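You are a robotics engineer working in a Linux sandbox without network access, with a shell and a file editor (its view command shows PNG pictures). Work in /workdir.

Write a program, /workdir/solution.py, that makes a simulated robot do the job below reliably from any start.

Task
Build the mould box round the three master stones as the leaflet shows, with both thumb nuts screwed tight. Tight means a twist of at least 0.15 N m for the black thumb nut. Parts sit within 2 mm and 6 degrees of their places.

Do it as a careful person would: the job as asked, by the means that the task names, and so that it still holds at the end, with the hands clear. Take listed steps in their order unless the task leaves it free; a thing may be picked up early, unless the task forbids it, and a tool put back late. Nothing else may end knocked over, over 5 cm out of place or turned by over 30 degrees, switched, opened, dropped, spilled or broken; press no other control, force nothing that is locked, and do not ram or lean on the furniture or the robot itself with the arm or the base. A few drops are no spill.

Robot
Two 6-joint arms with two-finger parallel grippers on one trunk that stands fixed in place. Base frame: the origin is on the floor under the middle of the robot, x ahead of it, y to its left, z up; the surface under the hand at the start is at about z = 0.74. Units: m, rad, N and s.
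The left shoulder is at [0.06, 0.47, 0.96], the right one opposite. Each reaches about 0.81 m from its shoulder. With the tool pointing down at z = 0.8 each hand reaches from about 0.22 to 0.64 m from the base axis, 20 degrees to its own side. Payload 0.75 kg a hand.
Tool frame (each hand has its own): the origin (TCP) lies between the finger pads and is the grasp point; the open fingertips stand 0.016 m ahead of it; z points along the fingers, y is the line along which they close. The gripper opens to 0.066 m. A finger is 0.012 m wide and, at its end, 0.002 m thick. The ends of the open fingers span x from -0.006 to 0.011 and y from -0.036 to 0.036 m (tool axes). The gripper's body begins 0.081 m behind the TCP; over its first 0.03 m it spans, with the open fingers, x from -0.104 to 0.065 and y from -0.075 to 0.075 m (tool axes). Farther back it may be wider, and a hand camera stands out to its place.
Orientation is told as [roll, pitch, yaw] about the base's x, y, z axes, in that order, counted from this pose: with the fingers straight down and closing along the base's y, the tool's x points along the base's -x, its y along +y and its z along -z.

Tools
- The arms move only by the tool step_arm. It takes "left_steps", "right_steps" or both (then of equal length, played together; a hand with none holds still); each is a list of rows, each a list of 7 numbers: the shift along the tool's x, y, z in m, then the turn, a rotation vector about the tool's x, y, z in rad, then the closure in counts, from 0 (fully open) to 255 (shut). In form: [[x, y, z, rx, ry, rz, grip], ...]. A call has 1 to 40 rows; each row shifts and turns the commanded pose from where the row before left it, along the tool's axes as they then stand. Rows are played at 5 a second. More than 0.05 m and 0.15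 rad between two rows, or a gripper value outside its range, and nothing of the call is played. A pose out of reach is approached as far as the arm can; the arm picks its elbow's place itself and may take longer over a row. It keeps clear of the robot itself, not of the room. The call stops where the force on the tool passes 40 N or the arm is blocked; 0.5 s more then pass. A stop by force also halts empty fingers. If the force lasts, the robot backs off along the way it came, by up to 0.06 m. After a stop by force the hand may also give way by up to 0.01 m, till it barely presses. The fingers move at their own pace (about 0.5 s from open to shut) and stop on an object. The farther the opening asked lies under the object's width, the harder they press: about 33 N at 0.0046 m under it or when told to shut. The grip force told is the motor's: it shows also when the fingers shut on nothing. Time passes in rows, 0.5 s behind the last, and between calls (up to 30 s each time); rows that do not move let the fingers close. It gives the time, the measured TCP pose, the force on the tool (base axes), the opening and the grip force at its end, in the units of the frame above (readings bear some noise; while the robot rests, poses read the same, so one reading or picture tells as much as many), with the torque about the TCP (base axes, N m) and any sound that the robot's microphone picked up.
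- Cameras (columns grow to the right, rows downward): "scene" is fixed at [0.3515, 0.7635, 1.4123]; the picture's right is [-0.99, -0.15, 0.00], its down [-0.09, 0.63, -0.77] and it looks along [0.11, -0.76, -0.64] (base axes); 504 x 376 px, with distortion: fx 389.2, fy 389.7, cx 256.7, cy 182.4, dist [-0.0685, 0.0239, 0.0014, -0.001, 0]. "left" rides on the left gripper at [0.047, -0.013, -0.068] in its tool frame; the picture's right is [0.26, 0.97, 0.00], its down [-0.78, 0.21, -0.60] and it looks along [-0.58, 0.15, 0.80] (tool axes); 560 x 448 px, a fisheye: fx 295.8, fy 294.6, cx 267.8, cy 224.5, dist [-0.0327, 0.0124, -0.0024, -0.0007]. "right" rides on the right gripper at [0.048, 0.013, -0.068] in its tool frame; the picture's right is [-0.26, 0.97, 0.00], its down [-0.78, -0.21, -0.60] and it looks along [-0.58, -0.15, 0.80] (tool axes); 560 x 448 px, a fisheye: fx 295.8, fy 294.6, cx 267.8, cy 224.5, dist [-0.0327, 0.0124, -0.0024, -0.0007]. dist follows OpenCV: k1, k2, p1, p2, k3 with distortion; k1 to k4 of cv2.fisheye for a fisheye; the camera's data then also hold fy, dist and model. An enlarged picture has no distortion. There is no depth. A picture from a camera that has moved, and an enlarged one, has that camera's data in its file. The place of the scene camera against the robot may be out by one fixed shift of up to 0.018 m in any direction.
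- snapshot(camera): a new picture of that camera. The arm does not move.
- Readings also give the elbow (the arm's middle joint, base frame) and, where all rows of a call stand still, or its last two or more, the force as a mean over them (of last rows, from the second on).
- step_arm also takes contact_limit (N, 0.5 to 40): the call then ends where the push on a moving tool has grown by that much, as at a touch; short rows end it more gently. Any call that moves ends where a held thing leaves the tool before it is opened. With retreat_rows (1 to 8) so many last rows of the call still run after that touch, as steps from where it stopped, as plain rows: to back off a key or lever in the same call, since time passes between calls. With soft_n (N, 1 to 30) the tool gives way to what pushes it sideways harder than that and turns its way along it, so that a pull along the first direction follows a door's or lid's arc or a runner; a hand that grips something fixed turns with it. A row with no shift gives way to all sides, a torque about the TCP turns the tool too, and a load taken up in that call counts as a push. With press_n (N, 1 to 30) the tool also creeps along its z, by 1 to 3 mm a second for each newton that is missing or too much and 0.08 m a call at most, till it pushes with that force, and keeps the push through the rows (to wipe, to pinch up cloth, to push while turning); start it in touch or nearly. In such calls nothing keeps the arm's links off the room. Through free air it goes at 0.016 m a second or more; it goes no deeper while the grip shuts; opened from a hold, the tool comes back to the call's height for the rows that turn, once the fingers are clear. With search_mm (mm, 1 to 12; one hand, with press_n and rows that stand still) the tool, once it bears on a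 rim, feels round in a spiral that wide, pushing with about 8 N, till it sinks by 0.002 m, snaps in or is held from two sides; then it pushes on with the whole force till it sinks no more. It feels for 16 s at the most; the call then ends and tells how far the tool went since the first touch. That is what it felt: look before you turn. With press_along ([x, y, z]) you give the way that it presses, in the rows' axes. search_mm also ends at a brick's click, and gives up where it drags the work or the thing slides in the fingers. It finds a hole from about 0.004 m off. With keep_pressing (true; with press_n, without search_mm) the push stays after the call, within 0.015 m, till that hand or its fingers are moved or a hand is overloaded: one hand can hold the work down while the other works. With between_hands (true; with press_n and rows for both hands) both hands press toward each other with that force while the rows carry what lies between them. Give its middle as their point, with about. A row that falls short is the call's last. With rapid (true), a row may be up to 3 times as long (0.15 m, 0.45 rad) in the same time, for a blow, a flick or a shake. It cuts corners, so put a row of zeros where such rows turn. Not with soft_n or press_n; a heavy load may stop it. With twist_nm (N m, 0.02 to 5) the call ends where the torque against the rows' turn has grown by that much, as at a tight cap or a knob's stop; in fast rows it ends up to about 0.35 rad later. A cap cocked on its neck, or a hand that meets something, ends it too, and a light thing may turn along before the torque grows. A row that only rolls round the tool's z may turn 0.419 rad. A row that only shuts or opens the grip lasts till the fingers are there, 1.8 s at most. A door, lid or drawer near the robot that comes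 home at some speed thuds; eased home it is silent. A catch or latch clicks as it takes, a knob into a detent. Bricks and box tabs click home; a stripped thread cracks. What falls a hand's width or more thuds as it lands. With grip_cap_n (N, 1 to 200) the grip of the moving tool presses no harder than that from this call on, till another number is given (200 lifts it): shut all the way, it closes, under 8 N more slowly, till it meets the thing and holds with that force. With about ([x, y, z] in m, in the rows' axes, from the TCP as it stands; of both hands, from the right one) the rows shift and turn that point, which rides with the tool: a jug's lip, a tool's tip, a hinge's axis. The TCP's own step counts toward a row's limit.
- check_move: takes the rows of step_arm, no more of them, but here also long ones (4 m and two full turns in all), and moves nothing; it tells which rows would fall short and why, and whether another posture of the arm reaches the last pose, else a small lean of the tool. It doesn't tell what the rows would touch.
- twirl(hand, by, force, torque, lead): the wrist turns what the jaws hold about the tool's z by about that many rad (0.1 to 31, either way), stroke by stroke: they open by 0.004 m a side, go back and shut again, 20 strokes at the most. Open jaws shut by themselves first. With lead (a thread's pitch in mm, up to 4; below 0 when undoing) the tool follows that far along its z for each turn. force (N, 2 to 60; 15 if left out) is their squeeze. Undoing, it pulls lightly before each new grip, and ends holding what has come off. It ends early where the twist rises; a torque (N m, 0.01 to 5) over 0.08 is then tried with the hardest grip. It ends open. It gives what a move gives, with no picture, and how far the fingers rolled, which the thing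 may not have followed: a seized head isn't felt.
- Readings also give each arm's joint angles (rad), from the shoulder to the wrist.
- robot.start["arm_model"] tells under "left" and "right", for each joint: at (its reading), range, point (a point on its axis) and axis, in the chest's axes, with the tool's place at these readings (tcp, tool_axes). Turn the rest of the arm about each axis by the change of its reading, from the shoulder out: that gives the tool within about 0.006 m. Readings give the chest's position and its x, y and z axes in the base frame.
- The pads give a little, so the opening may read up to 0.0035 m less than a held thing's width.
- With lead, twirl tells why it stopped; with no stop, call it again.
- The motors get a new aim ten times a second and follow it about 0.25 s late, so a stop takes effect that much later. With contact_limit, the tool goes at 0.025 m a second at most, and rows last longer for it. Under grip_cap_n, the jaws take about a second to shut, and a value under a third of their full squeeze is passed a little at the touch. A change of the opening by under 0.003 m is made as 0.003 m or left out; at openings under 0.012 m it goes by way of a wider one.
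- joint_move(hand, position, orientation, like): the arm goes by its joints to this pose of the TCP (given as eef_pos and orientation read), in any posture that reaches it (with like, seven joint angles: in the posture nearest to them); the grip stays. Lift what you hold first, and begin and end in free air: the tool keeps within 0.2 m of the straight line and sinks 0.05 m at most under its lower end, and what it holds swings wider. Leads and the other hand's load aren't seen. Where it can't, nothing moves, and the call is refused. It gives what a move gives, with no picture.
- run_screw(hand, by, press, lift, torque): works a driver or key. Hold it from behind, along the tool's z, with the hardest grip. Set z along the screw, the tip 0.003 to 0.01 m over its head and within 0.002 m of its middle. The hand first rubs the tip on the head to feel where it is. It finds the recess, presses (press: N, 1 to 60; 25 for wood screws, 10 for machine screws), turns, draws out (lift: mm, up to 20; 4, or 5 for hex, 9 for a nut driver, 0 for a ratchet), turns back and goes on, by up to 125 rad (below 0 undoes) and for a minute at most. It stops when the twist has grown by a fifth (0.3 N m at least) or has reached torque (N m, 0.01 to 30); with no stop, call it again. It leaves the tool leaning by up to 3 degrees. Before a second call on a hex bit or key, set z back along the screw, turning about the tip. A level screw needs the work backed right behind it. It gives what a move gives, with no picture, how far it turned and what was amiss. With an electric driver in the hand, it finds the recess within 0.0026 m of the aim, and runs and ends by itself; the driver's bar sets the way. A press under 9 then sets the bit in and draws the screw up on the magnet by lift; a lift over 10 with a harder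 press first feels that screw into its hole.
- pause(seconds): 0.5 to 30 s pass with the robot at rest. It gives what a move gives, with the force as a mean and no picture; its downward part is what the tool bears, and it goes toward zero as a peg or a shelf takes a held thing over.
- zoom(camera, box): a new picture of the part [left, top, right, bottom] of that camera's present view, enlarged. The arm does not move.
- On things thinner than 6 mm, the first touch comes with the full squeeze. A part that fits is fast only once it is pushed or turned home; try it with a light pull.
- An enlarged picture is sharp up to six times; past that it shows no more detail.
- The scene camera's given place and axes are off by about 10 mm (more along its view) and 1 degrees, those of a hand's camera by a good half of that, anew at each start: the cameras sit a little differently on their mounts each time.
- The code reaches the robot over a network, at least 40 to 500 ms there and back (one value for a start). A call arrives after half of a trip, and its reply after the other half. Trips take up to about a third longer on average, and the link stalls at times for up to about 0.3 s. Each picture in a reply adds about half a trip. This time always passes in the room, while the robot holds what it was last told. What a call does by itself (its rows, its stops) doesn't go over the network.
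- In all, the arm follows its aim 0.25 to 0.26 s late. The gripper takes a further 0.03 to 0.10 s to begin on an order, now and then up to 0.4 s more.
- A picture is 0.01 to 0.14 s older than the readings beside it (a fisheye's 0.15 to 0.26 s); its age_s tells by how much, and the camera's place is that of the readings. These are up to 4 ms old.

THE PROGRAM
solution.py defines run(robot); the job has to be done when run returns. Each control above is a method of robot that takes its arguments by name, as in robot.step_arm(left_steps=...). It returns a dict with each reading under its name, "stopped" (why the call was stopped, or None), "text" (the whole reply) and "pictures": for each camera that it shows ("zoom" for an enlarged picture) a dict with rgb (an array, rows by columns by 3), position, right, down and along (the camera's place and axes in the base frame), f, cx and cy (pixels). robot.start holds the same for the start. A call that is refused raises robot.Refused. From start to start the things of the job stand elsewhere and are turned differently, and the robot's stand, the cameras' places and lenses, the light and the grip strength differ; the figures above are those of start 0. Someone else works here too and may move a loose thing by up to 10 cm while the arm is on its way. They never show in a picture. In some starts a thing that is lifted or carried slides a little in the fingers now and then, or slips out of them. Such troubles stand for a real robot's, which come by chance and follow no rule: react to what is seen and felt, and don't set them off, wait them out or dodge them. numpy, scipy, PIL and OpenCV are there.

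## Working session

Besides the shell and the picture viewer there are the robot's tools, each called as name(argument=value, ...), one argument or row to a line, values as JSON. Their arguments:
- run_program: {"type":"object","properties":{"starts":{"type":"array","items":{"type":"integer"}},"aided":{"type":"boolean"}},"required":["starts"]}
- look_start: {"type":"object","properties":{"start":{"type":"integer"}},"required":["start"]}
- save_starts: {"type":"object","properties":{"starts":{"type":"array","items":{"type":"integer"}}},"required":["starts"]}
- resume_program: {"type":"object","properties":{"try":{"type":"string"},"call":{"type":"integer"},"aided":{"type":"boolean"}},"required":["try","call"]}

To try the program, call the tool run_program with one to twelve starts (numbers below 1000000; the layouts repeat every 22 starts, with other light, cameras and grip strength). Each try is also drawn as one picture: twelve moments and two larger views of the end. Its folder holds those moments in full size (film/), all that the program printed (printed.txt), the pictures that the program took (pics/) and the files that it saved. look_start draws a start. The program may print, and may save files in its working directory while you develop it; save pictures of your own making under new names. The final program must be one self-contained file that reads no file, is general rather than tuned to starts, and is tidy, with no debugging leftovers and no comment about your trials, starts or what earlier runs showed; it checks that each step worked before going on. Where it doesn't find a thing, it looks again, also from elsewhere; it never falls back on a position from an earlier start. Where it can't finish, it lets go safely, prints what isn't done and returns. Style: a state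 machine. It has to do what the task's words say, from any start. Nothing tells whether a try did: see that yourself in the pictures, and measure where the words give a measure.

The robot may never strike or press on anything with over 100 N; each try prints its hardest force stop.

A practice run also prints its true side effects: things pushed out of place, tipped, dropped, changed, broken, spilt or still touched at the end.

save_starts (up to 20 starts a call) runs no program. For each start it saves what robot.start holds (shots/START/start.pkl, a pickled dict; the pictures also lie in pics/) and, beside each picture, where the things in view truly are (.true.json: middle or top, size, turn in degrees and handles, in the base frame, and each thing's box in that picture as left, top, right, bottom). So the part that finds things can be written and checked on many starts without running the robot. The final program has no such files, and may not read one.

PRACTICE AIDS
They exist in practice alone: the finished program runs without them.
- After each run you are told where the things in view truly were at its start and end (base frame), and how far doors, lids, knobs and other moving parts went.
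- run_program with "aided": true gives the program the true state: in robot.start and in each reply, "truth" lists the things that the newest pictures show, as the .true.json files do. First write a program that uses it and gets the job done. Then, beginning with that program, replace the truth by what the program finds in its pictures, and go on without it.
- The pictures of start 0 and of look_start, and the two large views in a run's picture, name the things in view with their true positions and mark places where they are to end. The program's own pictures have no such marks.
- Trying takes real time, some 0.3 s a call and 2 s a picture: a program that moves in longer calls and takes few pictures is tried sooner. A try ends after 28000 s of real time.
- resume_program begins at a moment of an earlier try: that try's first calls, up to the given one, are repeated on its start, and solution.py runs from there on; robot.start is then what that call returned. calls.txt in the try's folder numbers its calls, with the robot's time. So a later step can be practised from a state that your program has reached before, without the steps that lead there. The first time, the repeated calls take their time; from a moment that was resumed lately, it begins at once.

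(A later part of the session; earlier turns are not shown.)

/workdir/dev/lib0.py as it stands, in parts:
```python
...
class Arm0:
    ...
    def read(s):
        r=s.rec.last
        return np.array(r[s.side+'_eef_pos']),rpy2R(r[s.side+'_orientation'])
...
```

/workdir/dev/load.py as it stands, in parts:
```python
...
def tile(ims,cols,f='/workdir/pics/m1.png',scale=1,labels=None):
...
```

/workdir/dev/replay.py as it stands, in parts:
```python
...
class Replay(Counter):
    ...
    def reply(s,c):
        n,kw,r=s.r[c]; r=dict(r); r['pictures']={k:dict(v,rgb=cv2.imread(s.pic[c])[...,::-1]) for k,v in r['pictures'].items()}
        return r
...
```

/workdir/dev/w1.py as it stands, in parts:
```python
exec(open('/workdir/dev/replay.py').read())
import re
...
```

```bash
cd /workdir; cat src/e_parts.py; cat dev/replay.py; cat dev/L.sh; dev/L.sh 032_start61 200 320 | cut -c1-200 | tail -120
```

```text
# ---------------------------------------------------------------- the kit

BASE_TOP, BASE_HEIGHT, BOARD_HEIGHT = 0.764, 15 * MM, 9 * MM
BASE_HALF = np.array([80, 160]) * MM
BOARD_LOW, BOARD_HIGH = np.array([-170.2, -400]) * MM, np.array([129.8, 400]) * MM
GROOVE_X, GROOVE_DEPTH = 56.2 * MM, 5 * MM
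RECESSES = {"oval": (42.5 * MM, 27.4 * MM, 82.2 * MM), "round": (28 * MM, 28 * MM, 0.0),
            "small": (33.2 * MM, 22.3 * MM, -82 * MM)}
RECESS_DEPTH = 5 * MM
STUD_Y, STUD_TOP, NUT_TRAVEL = 134.5 * MM, 57 * MM, 6 * MM
NOTCHES = np.array([-123.2, -41.05, 41.05, 123.2]) * MM
RACK_HEIGHT = 11.4 * MM
LONG_RACKS = [(-20.3 * MM, y * MM) for y in (205.3, 250.4)]
CROSS_RACKS = [(40.2 * MM, y * MM) for y in (-205.5, -252.8, -300.2, -347.5)]


def base_shape():
    shape = Shape()
    shape.block(np.r_[-BASE_HALF, -BASE_HEIGHT], np.r_[BASE_HALF, 0], SLATE)
    for sign in (1, -1):
        x0, x1, y = sign * GROOVE_X - 3.55 * MM, sign * GROOVE_X + 3.55 * MM, 140.6 * MM
        shape.line([[x0, -y, 0], [x1, -y, 0], [x1, y, 0], [x0, y, 0]], closed=True, hollow=1)
        shape.round([(3 * MM, 3 * MM, 0), (3 * MM, 3 * MM, STUD_TOP)], UNKNOWN, (0, sign * STUD_Y), outlined=False)
    for a, b, y in RECESSES.values():
        shape.line(ring(a, b, 0, 96, (0, y)), closed=True, hollow=1)
    return shape


def board_shape():
    shape = Shape()
    shape.block(np.r_[BOARD_LOW, -BASE_HEIGHT - BOARD_HEIGHT], np.r_[BOARD_HIGH, -BASE_HEIGHT], WOOD)
    for racks, apart in ((LONG_RACKS, 85.8 * MM), (CROSS_RACKS, 35.2 * MM)):
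        for x, y in racks:
            for dx in (-apart, apart):
                for dy in (-6.2 * MM, 6.2 * MM):
                    middle = np.array([x + dx, y + dy, 5.7 * MM - BASE_HEIGHT])
                    half = np.array([8, 2.5, 5.7]) * MM
                    shape.box(middle - half, middle + half, WOOD)
    shape.block(np.array([-5.5, 321, -15]) * MM, np.array([104.5, 349, 4]) * MM, WOOD)
    return shape


def wall_shape(notches, width, depth, material, up, half):
    """A wall about its middle, its length along x, with notches in its top (up 1) or bottom (up -1)."""
    shape = Shape()
    x, y, z = half
    profile = [(-x, -z), (x, -z), (x, z)]
    for n in notches[::-1]:
        profile += [(n + width / 2, z), (n + width / 2, z - depth), (n - width / 2, z - depth), (n - width / 2, z)]
    profile.append((-x, z))
    for face in (-y, y):
        shape.line([[a, face, b * up] for a, b in profile], closed=True)
    for a, b in profile:
        shape.line([[a, -y, b * up], [a, y, b * up]])
    shape.box([-x, -y, -z * up], [x, y, (z - depth) * up], material)
    cuts = np.r_[-x, np.add.outer(notches, [-width / 2, width / 2]).ravel(), x]
    for a, b in cuts.reshape(-1, 2):
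        shape.box([a, -y, (z - depth - MM) * up], [b, y, z * up], material)
    return shape


def stone_shape(half):
    shape = Shape()
    a, b, h = half
    shape.round([(a - inset * MM, b - inset * MM, z * MM) for inset, z in
                 ((1, -9), (0, -7.5), (0, 3.7), (0.25, 5.7), (0.8, 7.4), (1.7, 8.6), (2.7, 9))], STONE)
    shape.line(ring(4.75 * MM, 4.75 * MM, h - 0.3 * MM, 32), closed=True, hollow=1)
    return shape


def cone_shape(_):
    shape = Shape()
    for rings in (((3.7, -19), (4.3, -18.3), (4.3, -5)), ((6, -6.3), (9.4, 8.3), (9.4, 18.4), (8.8, 19))):
        shape.round([(r * MM, r * MM, z * MM) for r, z in rings], ORANGE)
    return shape


def nut_shape(_):
    shape = Shape()
    shape.round([(r * MM, r * MM, z * MM) for r, z in ((14.1, -8), (15, -7.1), (15, 7.1), (14.1, 8))], BLACK)
    for z in (-8, 8):
        shape.line(ring(3.35 * MM, 3.35 * MM, z * MM, 24), closed=True, hollow=1)
    return shape


def rim_shape(half):
    shape = Shape()
    shape.box(-half, half, SLATE)
    return shape


FULL_OPENING, FINGERTIP = 66 * MM, np.array([3.6, 0, 13]) * MM
LEANS = (-35, -25, -12, 0, 10, 20, 30, 38, 45, 50, 55)


def holds(x, z, cost=0.0, leans=LEANS, askew=0):
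    """Tool poses, with their costs, that have the fingertips at x and z on a part; askew, one finger comes closer."""
    place, roll = np.array([x, 3.4 * askew, z]) * MM, about_x(-8 * askew * DEG)
    return [(pose(place, roll @ about_y(-lean * DEG) @ TOOL_DOWN) @ pose(-FINGERTIP), cost + min(((lean - 10) / 45) ** 2, 1.2))
            for lean in leans]


def wall_holds(offsets, z, best):
    return [hold for x in sorted({*offsets, *(-x for x in offsets)}) for hold in holds(x, z, ((x - best) / 40) ** 2)]


class Kind:
    """What parts of one sort share: size, shape, the turns that leave them alike, and the ways to hold them."""

    def __init__(self, name, half, mass, shape, ways, spare=7):
        self.name, self.half, self.mass = name, np.array(half) * MM, mass
        self.shape = shape(self.half)
        self.material = self.shape.solids[0].material
        self.round = half[0] == half[1]
        self.turns = np.array([pose(rotation=about_z(a * DEG)) for a in range(0, 360, 10 if self.round else 180)])
        self.holds, self.hold_costs = map(np.array, zip(*ways))
        self.width = 2 * self.half[1]
        self.opening = min(self.width + 2 * spare * MM, FULL_OPENING)


BASE_SHAPE, BOARD_SHAPE = base_shape(), board_shape()
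STONE_HOLDS = holds(0, 4.5) + holds(0, 3, 4, askew=1) + holds(0, 3, 4, askew=-1)
OVAL = Kind("oval stone", (41.7, 26.7, 9), 0.13, stone_shape, STONE_HOLDS)
ROUND = Kind("round stone", (27.25, 27.25, 9), 0.09, stone_shape, STONE_HOLDS)
SMALL = Kind("small stone", (32.3, 21.4, 9), 0.08, stone_shape, STONE_HOLDS)
CONE = Kind("cone", (9.5, 9.5, 19), 0.01, cone_shape, holds(0, 10, leans=(*LEANS, *range(70, 161, 15), *range(-140, -49, 18))))
NUT = Kind("thumb nut", (15, 15, 8), 0.02, nut_shape, holds(0, 0))
LONG = Kind("long wall", (140, 3, 25), 0.1, partial(wall_shape, NOTCHES, 7 * MM, 22 * MM, WHITE, 1),
            wall_holds((0, 20, 60, 72, 85, 100), 11, 0))
CROSS = Kind("cross wall", (75, 3, 22.5), 0.05, partial(wall_shape, GROOVE_X * np.array([-1, 1]), 7.6 * MM, 23.5 * MM, TEAL, -1),
             wall_holds((0, 12, 24, 32, 40), 9, -20) + holds(-68, 9, 3.5, (20, 30, 38, 45)), 6)
STONES, WALLS = (OVAL, ROUND, SMALL), (LONG, CROSS)
KINDS = (*STONES, CONE, *WALLS, NUT)

# The strip between the base's near edge and its near groove, by which the base can be drawn along.
RIM = Kind("base's rim", (70, 10.1, 2.5), 0, rim_shape,
           [hold for x in range(-60, 61, 15) for hold in holds(x, 0.8, 0, (-12, 0, 12))], 2.2)
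RIM_PLACE = pose([RIM.half[1] - BASE_HALF[0], 0, -RIM.half[2]], about_z(np.pi / 2))


def attitudes(kind):
    """The ways in which a part of this kind comes to rest on a flat top, each with its odds."""
    def headings(R, step, period, odds):
        return [(about_z(angle * DEG) @ R, odds) for angle in range(0, period, step)]

    if kind is CONE:
        return [(np.eye(3), 1), (about_y(np.pi), 0.8)] + headings(about_y(79 * DEG), 20, 360, 0.92)
    if kind is NUT:
        return [(np.eye(3), 1)] + headings(about_y(90 * DEG), 30, 180, 0.75)
    if kind in WALLS:
        return headings(about_x(90 * DEG), 6, 360, 1) + headings(np.eye(3), 6, 180, 1)
    return headings(np.eye(3), 180 if kind.round else 18, 180, 1)


def room_shapes():
    """Where the leaflet stands behind the board, and the wall at the table's end."""
    leaflet, wall = Shape(), Shape()
    leaflet.box([0, -0.29, 0], [0.2, 0.32, 0.31], UNKNOWN)
    wall.box([-0.8, -0.8, -0.1], [0.6, -0.63, 0.8], UNKNOWN)
    return [Thing(leaflet, pose([0.165, 0, TABLE_Z - BASE_TOP], about_y(27 * DEG))), Thing(wall, pose())]


def trunk():
    """The part of the robot's body that a hand can meet."""
    shape = Shape()
    shape.box([-0.1, -0.6, 0.5], [0.18, 0.6, 0.842], UNKNOWN)
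    return Thing(shape, pose())


ROOM, TRUNK = room_shapes(), trunk()


def finger_shape(sign):
    """One finger in the tool's frame, with the tip of its pad on the plane y = 0."""
    shape, scale = Shape(), np.array([1, sign, 1]) * MM
    tip = np.array([[-1.3, 0, 16], [8.5, 0, 16], [8.5, 2, 16], [-1.3, 2, 16]]) * scale
    waist = np.array([[-15.7, 3.9, -25], [20, 6.2, -25], [16.3, 20.7, -25], [-15.7, 20.7, -25]]) * scale
    neck = np.array([[x, y, -42] for x in (-23, 20) for y in (5.5, 25.5)]) * scale
    root = np.array([[x, y, z] for z, xs in ((-37, (-22, 19)), (-45, (-26, 27.5)), (-52, (-27, 29.5)), (-60, (-22, 25)),
                                             (-75, (-20, 20))) for x in xs for y in (5.5, 27.5)]) * scale
    shape.solids = [Solid(np.vstack([tip, waist]), FINGER), Solid(np.vstack([waist, neck]), UNKNOWN), Solid(root, UNKNOWN)]
    shape.line(tip, closed=True)
    for ends in zip(tip, waist):
        shape.line(ends)
    return shape


FINGERS = {sign: finger_shape(sign) for sign in (1, -1)}


def fingers(tool, width):
    return [Thing(shape, tool @ pose([0, sign * width / 2, 0])) for sign, shape in FINGERS.items()]
exec(open('/workdir/dev/load.py').read())
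class Replay(Counter):
    Refused=RuntimeError
    def __init__(s,run):
        s.dir=glob.glob('/workdir/runs/%s*'%run)[0]; s.r={}
        f=open(s.dir+'/replies.pkl','rb')
        while True:
            try: c,n,kw,r=pickle.load(f)
            except EOFError: break
            s.r[c]=(n,kw,r)
        pc=[c for c in s.r if s.r[c][2]['pictures']]; fs=sorted(glob.glob(s.dir+'/pics/*.png'),key=lambda f:int(f.split('/')[-1].split('_')[0]))
        s.pic=dict(zip(pc,fs[-len(pc):]))
    def reply(s,c):
        n,kw,r=s.r[c]; r=dict(r); r['pictures']={k:dict(v,rgb=cv2.imread(s.pic[c])[...,::-1]) for k,v in r['pictures'].items()}
        return r
    def __getattr__(s,name):
        def call(**kw):
            Dev.call+=1; assert s.r[Dev.call][0]==name,(Dev.call,name,s.r[Dev.call][0]); return s.reply(Dev.call)
        return call
    def job(s,call,state=''):
        Dev.call=call; return restore(sorted(glob.glob(s.dir+'/ck/%04d_*%s*'%(call,state)))[0],s)[0]
    def skip(s,job):
        while s.r[Dev.call+1][0] not in('snapshot','zoom'): Dev.call+=1; job.rig.take(s.r[Dev.call][2])
KEPT=[]
def keep(view,fit): KEPT.append(draw(view,fit.edges,fit.support))
#!/bin/bash
# L.sh run_start from to  : condensed log
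awk -F'|' -v a=${2:-0} -v b=${3:-99999} '$1+0>=a && $1+0<=b' /workdir/runs/$1/log.txt | grep -vE "${4:- (found|locate|fingers|costs) }" | cut -c1-190
202|448 gauge [0.3 0.5 -0.5 0.0 0.4 -0.2] 0.64
202|448    TRUE [-144.0 -79.0 43.0] est-true [0.1 -0.1 0.1] foot/top [34.0 52.0] tilt 0 base [562.0 10.0] -90.00 est [565.9 11.7] 0.14
202|448 == carry real 386
204|454 == insert real 390
206|454 gauge [0.1 -0.0 0.1 0.0 0.6 -0.0] 0.63
206|454    TRUE [1.0 0.0 30.0] est-true [0.7 0.5 -0.3] foot/top [21.0 39.0] tilt 1 base [562.0 10.0] -90.00 est [565.5 11.4] 0.15
206|454 INSERT 0 [1.8 25.5 25.9] [1.7 0.5 25.7 0.1 0.4 0.2]
207|458 settle [0.4 -1.7 -1.7]
208|460 settle [1.4 1.2 1.3]
209|462 settle [1.9 0.6 0.9]
210|463 settle [2.7 -0.7 -0.5]
211|466   dip [2.3 2.0 8.9]
212|468   heel [1.4 0.2 0.4]
213|471   home [1.1 0.2 0.2]
215|471 gauge [0.2 -0.0 -0.2 0.1 -0.4 -0.1] 0.59
215|471    TRUE [1.0 -1.0 6.0] est-true [0.3 0.5 -0.9] foot/top [-4.0 15.0] tilt 0 base [560.0 10.0] -90.00 est [564.1 11.5] -0.07
215|471 INSERT 1 [1.5 1.0 1.3] [1.3 -0.5 1.1 -0.3 -0.2 0.1]
215|471 == release real 420
219|477 sight round stone [0.2 0.1 -0.6 0.0 -0.2 0.1] 0.83
219|477    TRUE [0.0 0.0 4.0] est-true [0.2 0.1 -0.6] foot/top [-5.0 13.0] tilt 0 base [560.0 10.0] -90.00 est [564.0 11.5] -0.09
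219|477 VERIFY round stone [0.3 -0.7 -0.5] 0.23
219|477 == choose real 429
219|477 == draw_base real 429
219|477 draw left <-69.9 59.2 11.8 tilt168/-90 yaw90> 0.60 [-23.4 13.6 0.0]
224|490 close in [-1.0 0.4 0.0 -0.1 0.1 -0.1]
226|493 close in [-0.2 0.2 0.3 0.0 0.2 0.1]
227|494 width 20.50
228|498 drawn [-21.9 12.3 0.3 -0.3 -0.5 0.4] 20.50
229|500 drawn [-24.7 14.7 0.2 -0.1 -0.2 0.3] 20.50
231|505 == check_base real 472
234|511 == choose real 477
234|511 == approach real 481
234|511 leg left cone <705.6 338.5 758.5 tilt0/-139 yaw-10> to cone of the round stone <-3.4 0.0 23.1 tilt150/0 yaw180> 3.78
238|522 sight cone [-3.1 -2.6 1.9 -0.0 0.4 0.1] 0.77
238|522    TRUE [164.0 308.0 -5.0] est-true [0.1 0.5 1.4] foot/top [-24.0 14.0] tilt 0 base [536.0 25.0] -90.00 est [539.4 26.9] 0.18
238|522 == grasp real 490
239|526 close in [-0.2 -0.1 0.0 0.0 0.1 -0.1]
240|527 width 17.60
243|530 gauge [1.2 0.3 0.0 -0.1 -0.6 -0.0] 0.61
243|530    TRUE [165.0 309.0 45.0] est-true [-0.6 0.2 0.9] foot/top [25.0 64.0] tilt 0 base [536.0 25.0] -90.00 est [539.4 26.9] 0.18
243|530 == carry real 498
245|538 == insert real 505
247|538 gauge [0.0 0.1 0.1 0.3 -0.1 -0.1] 0.62
247|538    TRUE [0.0 -1.0 52.0] est-true [-0.0 0.5 0.7] foot/top [32.0 71.0] tilt 1 base [536.0 25.0] -90.00 est [539.0 26.5] 0.30
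247|538 INSERT 0 [0.7 34.0 34.0] [-0.1 -0.6 34.0 -0.4 0.4 0.1]
248|542 settle [1.6 -2.4 -2.4]
249|544 settle [0.4 1.0 1.0]
251|544 gauge [-0.1 0.0 0.0 0.1 -0.1 -0.1] 0.59
251|544    TRUE [0.0 -1.0 35.0] est-true [0.3 0.6 1.1] foot/top [16.0 55.0] tilt 0 base [536.0 25.0] -90.00 est [538.9 26.5] 0.35
251|544 INSERT 1 [0.6 17.4 17.4] [0.3 -0.5 17.4 -0.2 0.2 0.1]
252|547 settle [0.9 -0.2 -0.2]
253|549 settle [1.8 -0.4 -0.4]
254|551 settle [1.8 0.4 0.4]
255|553 settle [0.9 0.5 0.5]
256|555   feel 0 [0.5 12.7 12.7]
257|559   feel 1.20 [1.2 8.2 8.2]
258|562   home [0.3 0.8 0.8]
260|562 gauge [-0.1 0.0 0.1 -0.1 -0.1 0.1] 0.58
260|562    TRUE [0.0 -1.0 19.0] est-true [-0.0 0.8 1.1] foot/top [0.0 39.0] tilt 0 base [536.0 25.0] -90.00 est [539.1 26.5] 0.33
260|562 INSERT 2 [0.2 1.4 1.4] [-0.1 -0.2 1.4 0.0 -0.1 -0.1]
260|562 == release real 544
264|568 sight cone [-0.1 0.2 0.7 -0.4 -0.8 -0.1] 0.74
264|568    TRUE [0.0 0.0 18.0] est-true [-0.0 0.2 1.4] foot/top [-1.0 37.0] tilt 0 base [536.0 25.0] -90.00 est [539.1 26.5] 0.30
264|568 VERIFY cone of the round stone [0.1 0.7 0.7] 0.85
264|568 == choose real 551
264|568 == approach real 555
264|568 leg left cone <539.2 397.2 767.5 tilt0/-151 yaw-40> to cone of the oval stone <-1.1 0.0 23.4 tilt160/0 yaw180> 3.61
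268|580 sight cone [-0.5 0.7 1.1 0.0 -0.0 -0.3] 0.75
268|580    TRUE [-2.0 369.0 4.0] est-true [1.3 0.9 1.8] foot/top [-15.0 23.0] tilt 0 base [536.0 25.0] -90.00 est [539.1 26.5] 0.30
268|580 == grasp real 564
269|584 close in [0.4 0.1 0.9 -0.1 0.1 0.0]
270|586 width 17.60
273|589 gauge [0.1 0.3 1.2 0.6 0.6 -0.2] 0.60
273|589    TRUE [-2.0 370.0 56.0] est-true [1.3 0.8 0.6] foot/top [36.0 75.0] tilt 1 base [536.0 25.0] -90.00 est [539.1 26.5] 0.30
273|589 == carry real 572
275|596 == insert real 577
277|596 gauge [0.1 0.0 -0.0 0.1 -0.1 -0.0] 0.59
277|596    TRUE [1.0 83.0 50.0] est-true [0.0 -0.2 0.1] foot/top [31.0 69.0] tilt 1 base [536.0 25.0] -90.00 est [539.3 26.7] 0.28
277|596 INSERT 0 [1.0 31.4 31.4] [0.7 0.8 31.4 0.1 -0.0 0.1]
278|600 settle [0.6 0.5 0.5]
279|602 settle [1.3 -0.4 -0.4]
280|604 settle [0.2 1.2 1.2]
282|604 gauge [-0.0 -0.0 -0.1 -0.2 -0.1 0.1] 0.56
282|604    TRUE [0.0 82.0 36.0] est-true [0.8 -0.2 0.2] foot/top [17.0 55.0] tilt 0 base [536.0 25.0] -90.00 est [539.2 26.7] 0.28
282|604 INSERT 1 [0.5 17.5 17.5] [0.5 -0.3 17.5 0.2 -0.1 0.1]
283|607 settle [1.4 0.8 0.8]
284|609 settle [1.2 -1.1 -1.1]
285|611 settle [0.8 -0.6 -0.6]
286|612 settle [0.5 -0.3 -0.3]
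287|615   feel 0 [0.5 11.6 11.6]
288|619   feel 1.20 [1.5 7.6 7.6]
289|621   home [1.0 -0.6 -0.6]
291|621 gauge [0.1 0.0 -0.9 -0.2 -1.9 0.1] 0.50
291|621    TRUE [0.0 82.0 18.0] est-true [-0.2 0.4 1.5] foot/top [-1.0 38.0] tilt 0 base [536.0 25.0] -90.00 est [539.3 26.8] 0.21
291|621 INSERT 2 [0.1 0.8 0.8] [-0.5 0.4 0.8 -0.7 -1.7 -0.2]
291|621 == release real 612
295|627 sight cone [-0.2 0.3 0.6 0.1 -0.4 0.0] 0.71
295|627    TRUE [0.0 82.0 18.0] est-true [0.2 0.3 1.3] foot/top [-1.0 37.0] tilt 0 base [536.0 25.0] -90.00 est [539.4 26.8] 0.23
295|627 VERIFY cone of the oval stone [0.3 0.6 0.6] 0.41
295|627 == choose real 618
295|627 NO WAY <709.6 118.2 751.4 tilt96/-37 yaw130>
295|627 == search real 623
298|637 == choose real 629
298|637 NO WAY <706.7 117.3 753.4 tilt93/-44 yaw-148>
298|637 == search real 633
301|650 == choose real 641
301|650 == search real 641
304|655 == choose real 645
304|655 NO WAY <709.9 123.9 751.4 tilt98/-17 yaw-119>
304|655 == search real 649
307|664 == choose real 654
307|664 == search real 654
310|669 == choose real 658
310|669 == approach real 658
310|669 leg left cone <696.5 127.9 768.1 tilt0/49 yaw-30> to cone of the small stone <-6.6 0.0 21.7 tilt135/0 yaw180> 5.79
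314|675 sight cone [-1.5 0.9 0.4 1.4 4.2 0.1] 0.51
314|675    TRUE [156.0 101.0 4.0] est-true [12.1 -4.8 -16.5] foot/top [-15.0 24.0] tilt 0 base [536.0 25.0] -90.00 est [539.5 26.7] 0.22
314|675 == choose real 664
314|675 NO WAY <707.2 123.6 751.5 tilt107/-23 yaw-136>
314|675 == withdraw real 668
```

```bash
cd /workdir; awk -F'|' '$1+0>=0 && $1+0<=320' runs/032_start61/log.txt | grep -E "found cone|NO WAY" | cut -c1-160; ls runs/032_start61 ; ls runs/032_start61/ck | tail -20; cat dev/load.py; cat dev/hooks.py
```

```text
16|30 found cone <536.4 397.8 767.9 tilt0/-103 yaw0> 3.87
19|37 found cone <536.9 396.1 768.0 tilt0/-131 yaw-0> 4.80
22|44 found cone <537.5 396.4 767.9 tilt0/31 yaw0> 4.63
46|100 found cone <705.6 338.5 758.5 tilt0/-139 yaw-0> 5.11
56|127 found cone <539.2 397.2 767.5 tilt0/-151 yaw0> 4.79
75|177 found cone <709.6 118.2 751.4 tilt96/-37 yaw130> 0.99
234|511 found cone <705.2 337.9 758.5 tilt0/-126 yaw-0> 2.80
237|522 found cone <703.8 335.6 758.9 tilt0/38 yaw-0> 2.50
267|580 found cone <536.9 395.8 768.7 tilt0/-59 yaw0> 6.38
295|627 NO WAY <709.6 118.2 751.4 tilt96/-37 yaw130>
298|637 found cone <706.7 117.3 753.4 tilt93/-44 yaw-148> 1.15
298|637 NO WAY <706.7 117.3 753.4 tilt93/-44 yaw-148>
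304|655 found cone <709.9 123.9 751.4 tilt98/-17 yaw-119> 0.74
304|655 NO WAY <709.9 123.9 751.4 tilt98/-17 yaw-119>
310|669 found cone <696.5 127.9 768.1 tilt0/49 yaw0> 1.04
313|675 found cone <708.7 122.6 751.1 tilt102/-23 yaw-131> 1.24
314|675 NO WAY <707.2 123.6 751.5 tilt107/-23 yaw-136>
calls.txt
ck
film
film.png
log.txt
ov
pics
printed.txt
replies.pkl
solution.py
0264_approach.pkl
0264_choose.pkl
0268_grasp.pkl
0273_carry.pkl
0275_insert.pkl
0291_release.pkl
0295_choose.pkl
0295_search.pkl
0298_choose.pkl
0298_search.pkl
0301_choose.pkl
0301_search.pkl
0304_choose.pkl
0304_search.pkl
0307_choose.pkl
0307_search.pkl
0310_approach.pkl
0310_choose.pkl
0314_choose.pkl
0314_withdraw.pkl
import sys,pickle,glob,time; sys.path.insert(0,'/workdir/dev')
for _f in sorted(glob.glob('/workdir/src/[a-y]_*.py')): exec(compile(open(_f).read(),_f,'exec'))
exec(compile(open('/workdir/dev/hooks.py').read(),'/workdir/dev/hooks.py','exec')); Dev.on=False
np.set_printoptions(linewidth=200,suppress=True,precision=3)
def draw(view,edges=None,support=None,scale=1,im=None):
    if im is None:
        im=np.clip(view.rgb,0,255).astype(np.uint8).copy()
        if scale!=1: im=cv2.resize(im,None,fx=scale,fy=scale,interpolation=cv2.INTER_CUBIC)
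    if edges is not None and edges.count:
        for i,p in enumerate(edges.pixels):
            s=1 if support is None else support[i]
            c=(0,255,0) if s>0.4 else (255,255,0) if s>0.15 else (255,0,0)
            cv2.circle(im,tuple(int(round(16*((v+.5)*scale-.5))) for v in p),12,c,-1,cv2.LINE_AA,4)
    return im
def tile(ims,cols,f='/workdir/pics/m1.png',scale=1,labels=None):
    H=max(i.shape[0] for i in ims);W=max(i.shape[1] for i in ims)
    out=np.zeros(((len(ims)+cols-1)//cols*H,min(cols,len(ims))*W,3),np.uint8)
    for k,i in enumerate(ims):
        out[k//cols*H:k//cols*H+i.shape[0],k%cols*W:k%cols*W+i.shape[1]]=i
        if labels: cv2.putText(out,str(labels[k]),(k%cols*W+4,k//cols*H+18),0,0.55,(255,0,255),2)
    if scale!=1: out=cv2.resize(out,None,fx=scale,fy=scale,interpolation=cv2.INTER_AREA)
    cv2.imwrite(f,out[...,::-1])

# ---- development hooks
import os, pickle, time, io, traceback
UNITS = np.array([1e3]*3+[180/np.pi]*3)
BUDGET=6500
class OverBudget(Exception): pass
class Dev:
    call=0; t=0.0; n=0; out=None; on=True; t0=time.time(); truth=None
def _fmt(a):
    if isinstance(a,Fit): return 'fit(n%d s%.2f %s%s)'%(a.count,a.score,_fmt(a.twist*UNITS),'' if getattr(a,'taken',True) else ' REJECTED')
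    if isinstance(a,np.ndarray) and a.shape==(4,4):
        return '<%.1f %.1f %.1f tilt%.0f/%.0f yaw%.0f>'%(*(a[:3,3]*1e3),tilt_of(a)/DEG,heading(a[:3,2])/DEG,heading(a[:3,0])/DEG)
    if isinstance(a,np.ndarray): return '['+' '.join('%.1f'%v if np.ndim(v)==0 else _fmt(v) for v in a)+']'
    if isinstance(a,(float,np.floating)): return '%.2f'%a
    return str(a)
def log(*a):
    line='%d|%.0f %s'%(Dev.call,Dev.t,' '.join(map(_fmt,a)))
    if Dev.out: Dev.out.write(line+'\n'); Dev.out.flush()
    else: print(line)
def keep(view,fit):
    if not Dev.on: return
    im=np.clip(view.rgb,0,255).astype(np.uint8).copy()
    if fit.edges is not None and fit.count:
        for p,s in zip(fit.edges.pixels,fit.support):
            cv2.circle(im,tuple(int(round(16*v)) for v in p),12,(0,255,0) if s>0.4 else (255,255,0) if s>0.15 else (255,0,0),-1,cv2.LINE_AA,4)
    Dev.n+=1
    cv2.imwrite('ov/%04d_%03d.jpg'%(Dev.call,Dev.n%1000),im[...,::-1],[cv2.IMWRITE_JPEG_QUALITY,88])
TRUE_NAMES={'oval stone':'oval master stone','round stone':'round master stone','small stone':'small master stone','cone':'orange sprue cone','thumb nut':'black thumb nut','long wall':'long white wall','cross wall':'teal cross wall'}
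def truth(bench,kind,T):
    if not Dev.truth or T is None: return
    base=[x for x in Dev.truth if 'base' in x['name']]; own=[x for x in Dev.truth if x['name']==TRUE_NAMES[kind.name]]
    if not base or not own: return
    B=pose([*base[0]['centre'][:2],BASE_TOP],about_z(wrap(base[0]['yaw']*DEG,np.pi/2))); L=inv(bench.base)@T
    x=min(own,key=lambda x:norm(apply(inv(B),x['centre'])-L[:3,3])); c=apply(inv(B),x['centre'])
    log('   TRUE',c*1e3,'est-true',(L[:3,3]-c)*1e3,'foot/top',(np.array(x['foot_top_z'])-BASE_TOP)*1e3,'tilt',x['tilt'],'base',B[:2,3]*1e3,base[0]['yaw'],'est',bench.base[:2,3]*1e3,heading(bench.base[:3,0])/DEG)
def _shared():
    return {k:v for k,v in globals().items() if isinstance(v,(Kind,Shape)) or isinstance(v,type) and v.__module__==Kind.__module__} | {v.name+'.shape':v.shape for v in globals().values() if isinstance(v,Kind)}
class _P(pickle.Pickler):
    def persistent_id(s,o): return 'robot' if isinstance(o,Counter) else s.names.get(id(o))
class _U(pickle.Unpickler):
    def persistent_load(s,k): return s.robot if k=='robot' else s.objs[k]
def checkpoint(job,state):
    log('==',state.__name__,'real %.0f'%(time.time()-Dev.t0))
    if not Dev.on: return
    with open('ck/%04d_%s.pkl'%(Dev.call,state.__name__),'wb') as f:
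        p=_P(f); p.names={id(v):k for k,v in _shared().items()}; p.dump((job,state.__name__))
def restore(path,robot):
    u=_U(open(path,'rb')); u.robot=robot; u.objs=_shared(); return u.load()
class Counter:
    def __init__(s,robot): s.robot=robot; s.start=robot.start; s.Refused=robot.Refused; s.f=open('replies.pkl','wb')
    def __getattr__(s,name):
        def call(**kw):
            Dev.call+=1
            if time.time()-Dev.t0>BUDGET: log('BUDGET'); raise OverBudget()
            r=getattr(s.robot,name)(**kw); Dev.t=r.get('t',Dev.t); Dev.truth=r.get('truth') or Dev.truth
            pickle.dump((Dev.call,name,kw,{**r,'pictures':{k:{a:b for a,b in v.items() if a!='rgb'} for k,v in r.get('pictures',{}).items()}}),s.f); s.f.flush()
            return r
        return call
def run(robot):
    for d in('ov','ck'): os.makedirs(d,exist_ok=True)
    Dev.out=open('log.txt','w'); robot=Counter(robot)
    if RESUME:
        Dev.call=int(os.path.basename(RESUME)[:4]); job,state=restore(RESUME,robot)
    else: job,state=Job(robot),'find_base'
    try:
        if 'experiment' in globals(): experiment(job,state)
        else: job.run(getattr(job,state))
    except Exception: log(traceback.format_exc()); print(traceback.format_exc()[-900:])
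    print('calls',Dev.call,'t',Dev.t,'real %.0f'%(time.time()-Dev.t0),'seated',sum(p.seat is not None for p in job.bench.parts),'setbacks',job.setbacks)
```

```bash
cd /workdir; cat src/c_vision.py
```

```text
# ---------------------------------------------------------------- pictures


class View:
    """One picture with its lens, and the pose of its camera as far as it is known."""

    def __init__(self, picture, cam=None):
        self.rgb = np.asarray(picture["rgb"]).astype(np.float32)
        self.height, self.width = self.rgb.shape[:2]
        self.focal = np.array([picture["f"], picture.get("fy", picture["f"])], float)
        self.centre = np.array([picture["cx"], picture["cy"]], float)
        self.fisheye = picture.get("model") == "fisheye"
        self.dist = np.asarray(picture.get("dist", np.zeros(5)), float)
        axes = np.array([picture["right"], picture["down"], picture["along"]], float).T
        self.told = pose(picture["position"], orthonormal(axes))
        self.cam = self.told if cam is None else cam
        blank = (self.rgb.max(2) < 1).astype(np.uint8)
        blank = cv2.morphologyEx(blank, cv2.MORPH_OPEN, np.ones((5, 5), np.uint8))
        self.blind = cv2.dilate(blank, np.ones((9, 9), np.uint8)) > 0

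    def project(self, points):
        x, y, z = apply(inv(self.cam), points).T
        k = self.dist
        if self.fisheye:
            r = np.hypot(x, y) + 1e-12
            angle = np.minimum(np.arctan2(r, z), 1.7)
            a = angle ** 2
            scale = angle * (1 + a * (k[0] + a * (k[1] + a * (k[2] + a * k[3])))) / r
            return np.stack([x * scale, y * scale], -1) * self.focal + self.centre
        z = np.maximum(z, 1e-4)
        x, y = x / z, y / z
        a = np.minimum(x * x + y * y, 2.0)
        scale = 1 + a * (k[0] + a * (k[1] + a * k[4]))
        u = x * scale + 2 * k[2] * x * y + k[3] * (a + 2 * x * x)
        v = y * scale + 2 * k[3] * x * y + k[2] * (a + 2 * y * y)
        return np.stack([u, v], -1) * self.focal + self.centre

    def rays(self, pixels):
        """Unit directions, in the base frame, of the given pixels."""
        K = np.array([[self.focal[0], 0, self.centre[0]], [0, self.focal[1], self.centre[1]], [0, 0, 1]])
        pixels = np.asarray(pixels, float).reshape(-1, 1, 2)
        undistort = cv2.fisheye.undistortPoints if self.fisheye else cv2.undistortPoints
        flat = undistort(pixels, K, self.dist).reshape(-1, 2)
        return unit(np.c_[flat, np.ones(len(flat))]) @ self.cam[:3, :3].T

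    def on_level(self, pixels, z):
        """Where the pixels' rays meet the level z."""
        rays, eye = self.rays(pixels), self.cam[:3, 3]
        return eye + rays * ((z - eye[2]) / np.minimum(rays[:, 2], -1e-3))[:, None]

    def shows(self, pixels, border=3):
        u, v = pixels.T
        inside = (u > border) & (u < self.width - 1 - border) & (v > border) & (v < self.height - 1 - border)
        inside[inside] = ~self.blind[v[inside].astype(int), u[inside].astype(int)]
        return inside

    def sample(self, pixels):
        pixels = pixels.astype(np.float32)
        return cv2.remap(self.rgb, pixels[..., 0], pixels[..., 1], cv2.INTER_LINEAR, borderMode=cv2.BORDER_REPLICATE)

    @cached_property
    def tones(self):
        """Logarithms of brightness, red over green and blue over green."""
        return features(np.log(cv2.GaussianBlur(self.rgb, (0, 0), 0.8) + 6))

    def tones_at(self, points):
        """Tones where the points show, and which of them do."""
        pixels = self.project(points)
        shown = self.shows(pixels)
        u, v = np.where(shown[:, None], np.round(pixels), 0).astype(int).T
        return self.tones[v, u], shown


def cast(eye, rays, things):
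    """First hit of each ray: its distance, its material and how far its face looks up."""
    depth = np.where(rays[:, 2] < -1e-3, (TABLE_Z - 0.02 - eye[2]) / np.minimum(rays[:, 2], -1e-3), 9.0)
    material = np.full(len(rays), TABLE)
    upward = np.ones(len(rays))
    for thing in things:
        R = thing.T[:3, :3]
        origin, local = (eye - thing.T[:3, 3]) @ R, rays @ R
        for solid in thing.shape.solids:
            offset = solid.middle - origin
            along = local @ offset
            near = np.flatnonzero(offset @ offset - np.maximum(along, 0) ** 2 < solid.radius ** 2)
            if not len(near):
                continue
            slope = local[near] @ solid.normals.T
            with np.errstate(divide="ignore", invalid="ignore"):
                meet = (solid.levels - solid.normals @ origin) / slope
            entries = np.where(slope < 0, meet, -np.inf)
            face = entries.argmax(1)
            enter = entries[np.arange(len(near)), face]
            hit = (enter < np.where(slope >= 0, meet, np.inf).min(1)) & (enter > 0) & (enter < depth[near])
            depth[near[hit]] = enter[hit]
            material[near[hit]] = solid.material
            upward[near[hit]] = solid.normals[face[hit]] @ R[2]
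    return depth, material, upward


def outline(points, eye):
    """Points and tangents along the outline of a convex cloud as seen from the eye."""
    ahead = unit(points.mean(0) - eye)
    across = unit(np.cross(ahead, X if abs(ahead[0]) < 0.8 else Y))
    offsets = points - eye
    flat = offsets @ np.c_[across, np.cross(ahead, across)] / np.maximum(offsets @ ahead, 1e-4)[:, None]
    corners = points[cv2.convexHull(flat.astype(np.float32), returnPoints=False).ravel()]
    return polyline(corners, closed=True)


def features(change):
    """Relative changes of red, green and blue as changes of brightness and two hues."""
    red, green, blue = np.moveaxis(change, -1, 0)
    return np.stack([(red + green + blue) / 3, red - green, blue - green], -1)


class Edges:
    """The edges of some things that a view should show, with the colour step due across each."""

    def __init__(self, view, things, scene, spacing):
        eye = view.cam[:3, 3]
        points, tangents, marks, owner = [], [], [], []
        for index, thing in enumerate(things):
            shape, local_eye = thing.shape, apply(inv(thing.T), eye)
            groups = [(shape.points, shape.tangents, shape.marks)]
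            for cloud in shape.clouds:
                p, t = outline(cloud, local_eye)
                groups.append((p, t, np.zeros_like(p)))
            for p, t, m in groups:
                points.append(apply(thing.T, p))
                tangents.append(t @ thing.T[:3, :3].T)
                marks.append(m @ thing.T[:3, :3].T)
                owner.append(np.full(len(p), index))
        points, tangents, marks, owner = map(np.concatenate, (points, tangents, marks, owner))
        pixels = view.project(points)
        along = view.project(points + tangents * 0.1) - pixels
        length = np.linalg.norm(along, axis=1) * 10
        steps = np.floor(np.cumsum(np.minimum(length, spacing)) / spacing + 1e-6)
        keep = view.shows(pixels) & (np.diff(steps, prepend=-1) > 0) & (length > 1e-3)
        self.count = 0
        if not keep.any():
            return
        points, marks, owner, pixels, along = points[keep], marks[keep], owner[keep], pixels[keep], unit(along[keep])
        normal = along[:, ::-1] * [1, -1]
        rays = np.concatenate([unit(points - eye), view.rays(pixels - normal * 1.5), view.rays(pixels + normal * 1.5)])
        depth, material, upward = (a.reshape(3, -1) for a in cast(eye, rays, scene))
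        distance = np.linalg.norm(points - eye, axis=1)
        step = LOOKS[material[2]] - LOOKS[material[1]]
        step[:, 0] += SHADE * (np.maximum(upward[2], 0) - np.maximum(upward[1], 0))
        side = np.sign(((view.project(points + marks * 1e-4) - pixels) * normal).sum(1))
        marked = marks.any(1) & (material[1] == material[2])
        step[marked, 0] = -0.5 * side[marked]
        unsure = ~marked & (material[1] != material[2]) & (upward[1:].min(0) < 0.7)
        seen = (depth[0] > distance - 2.5 * MM) & (depth[1:].min(0) > distance - 12 * MM)
        seen &= (material != UNKNOWN).all(0) & (np.linalg.norm(step * TRUST, axis=1) > 0.12)
        self.count = int(seen.sum())
        self.points, self.owner, self.pixels = points[seen], owner[seen], pixels[seen]
        self.normal, self.along, self.step = normal[seen], along[seen], step[seen]
        self.unsure = unsure[seen]
        self.gradient = np.stack([((view.project(self.points + axis * 1e-5) - self.pixels) * self.normal).sum(1)
                                  for axis in np.eye(3)], -1) / 1e-5

    def jacobian(self, pivot):
        """Pixels that each edge moves across itself for a twist of the things about the pivot."""
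        return np.c_[self.gradient, np.cross(self.points - pivot, self.gradient)]

    def profile(self, view, reach, pitch):
        """How well the picture shows the due step, from 0 to 1, at offsets across each edge."""
        offsets = np.arange(-np.ceil(reach / pitch), np.ceil(reach / pitch) + 1) * pitch
        pixels = self.pixels[:, None] + self.normal[:, None] * offsets[None, :, None]
        colour = sum(view.sample(pixels + self.along[:, None] * k) for k in (-1.5, 0, 1.5)) / 3 + 10
        slope = gaussian_filter1d(colour, max(0.7 / pitch, 0.7), axis=1, order=1, mode="nearest") / pitch
        level = gaussian_filter1d(colour, 5 / pitch, axis=1, mode="nearest")
        change = features(slope / level) * TRUST * 3.2
        strength = 0
        for shading in (-SHADE_DOUBT, SHADE_DOUBT):
            due = (self.step + shading * self.unsure[:, None] * X) * TRUST
            size = np.linalg.norm(due, axis=1)[:, None]
            match = np.einsum("nsc,nc->ns", change, due) / size
            fitting = np.maximum(match, 0) ** 2 / (np.linalg.norm(change, axis=2) + 0.02)
            strength = np.maximum(strength, fitting / (0.06 + 0.25 * size))
        strength *= view.shows(pixels.reshape(-1, 2), 1).reshape(strength.shape)
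        return offsets, strength


def peaks(offsets, strength):
    """The three clearest steps along each profile: their offsets and their weights."""
    left, middle, right = strength[:, :-2], strength[:, 1:-1], strength[:, 2:]
    height = np.where((middle >= left) & (middle > right), middle, 0)
    order = np.argsort(-height, axis=1)[:, :4]
    left, middle, right, height = (np.take_along_axis(a, order, 1) for a in (left, middle, right, height))
    fine = 0.5 * (left - right) / np.minimum(left - 2 * middle + right, -1e-9)
    place = offsets[order + 1] + np.clip(fine, -0.5, 0.5) * (offsets[1] - offsets[0])
    weight = height ** 2 / (height ** 2 + 0.5) * (height / (height[:, :1] + 1e-9)) ** 0.5
    return place, weight


def settle(J, place, weight, mean, cov, start, widths, noise):
    """Pulls the edges to the steps near them, within narrowing widths, against a Gaussian prior."""
    prior, x = np.linalg.inv(cov), start
    for width in widths:
        miss = place - (J @ x)[:, None]
        pull = weight * np.exp(-0.5 * (miss / width) ** 2)
        share = pull / (pull.sum(1, keepdims=True) + 0.15)
        w = share.sum(1) / max(noise, 1.5 * width) ** 2
        aim = (share * place).sum(1) / (share.sum(1) + 1e-9)
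        info = J.T @ (J * w[:, None])
        x = np.linalg.solve(info + prior, J.T @ (w * aim) + prior @ mean)
    return x, info, pull.max(1)


class Fit:
    """Outcome of laying things' edges on a picture: the twist that does it, and how sure it is."""

    def __init__(self, twist, info=None, support=(), edges=None):
        self.twist, self.edges, self.support = twist, edges, np.asarray(support)
        self.info = np.zeros((6, 6)) if info is None else info
        self.count = len(self.support)
        self.score = float(self.support.mean()) if self.count else 0.0


EDGE_NOISE = 2.0


def fit_edges(view, things, carried, fixed, pivot, cov, spacing=5.0):
    """Finds the twist about the pivot that lays the things' edges on the picture's.

    The things in `carried` move along and those in `fixed` stay; both only hide edges.
    """
    twist, now = np.zeros(6), cov
    random = np.random.default_rng(0)
    result = Fit(twist)
    for round_ in range(6):
        motion = nudged(pose(pivot), twist) @ pose(-pivot)
        movers = [Thing(t.shape, motion @ t.T) for t in things]
        scene = movers + [Thing(t.shape, motion @ t.T) for t in carried] + list(fixed)
        edges = Edges(view, movers, scene, spacing)
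        if edges.count < 8:
            return Fit(twist)
        J = edges.jacobian(pivot + twist[:3])
        wander = np.percentile(np.sqrt(np.einsum("ni,ij,nj->n", J, now, J)), 85)
        reach = float(np.clip(3 * wander + 4, 6, 70))
        place, weight = peaks(*edges.profile(view, reach, 0.5 if reach < 12 else 1.0))
        starts = [np.zeros(6)]
        width = float(np.clip(wander / 3, 1.5, 7))
        if wander > 2.5:
            guesses = random.multivariate_normal(np.zeros(6), now * 1.5, 1500, method="eigh")
            few = slice(None, None, max(1, edges.count // 200))
            miss = place[few] - (guesses @ J[few].T)[:, :, None]
            merit = (weight[few] / (1 + (miss / width) ** 2)).max(2).sum(1)
            starts += list(guesses[np.argsort(-merit)[:10]])
        final = 0.8 if wander < 12 else 1.5
        widths = np.r_[np.geomspace(width * 1.3, final, 8), final, final]
        best = None
        for start in starts:
            x, info, support = settle(J, place, weight, -twist, cov, start, widths, EDGE_NOISE)
            total = twist + x
            merit = support.sum() - total @ np.linalg.solve(cov, total) * max(0.3, edges.count / 400)
            if best is None or merit > best[0]:
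                best = merit, x, info, support
        _, x, info, support = best
        twist = between(pose(pivot), nudged(nudged(pose(pivot), twist), x))
        result = Fit(twist, info, support, edges)
        moved = float(np.abs(J @ x).max())
        if moved < 0.7 and reach < 12:
            break
        now = np.linalg.inv(np.linalg.inv(now) * 4 + info / (1 + moved ** 2))
    return result
```

```bash
cd /workdir; cat > /tmp/v61.py <<'E'
exec(open('/workdir/dev/replay.py').read())
R=Replay('032_start61')
ims=[]
for c in (75,298,304,310,313):
    ims.append(R.reply(c)['pictures'][list(R.reply(c)['pictures'])[0]]['rgb'].copy())
tile(ims,3,labels=[75,298,304,310,313])
E
python /tmp/v61.py
```

```text
(no output)
```

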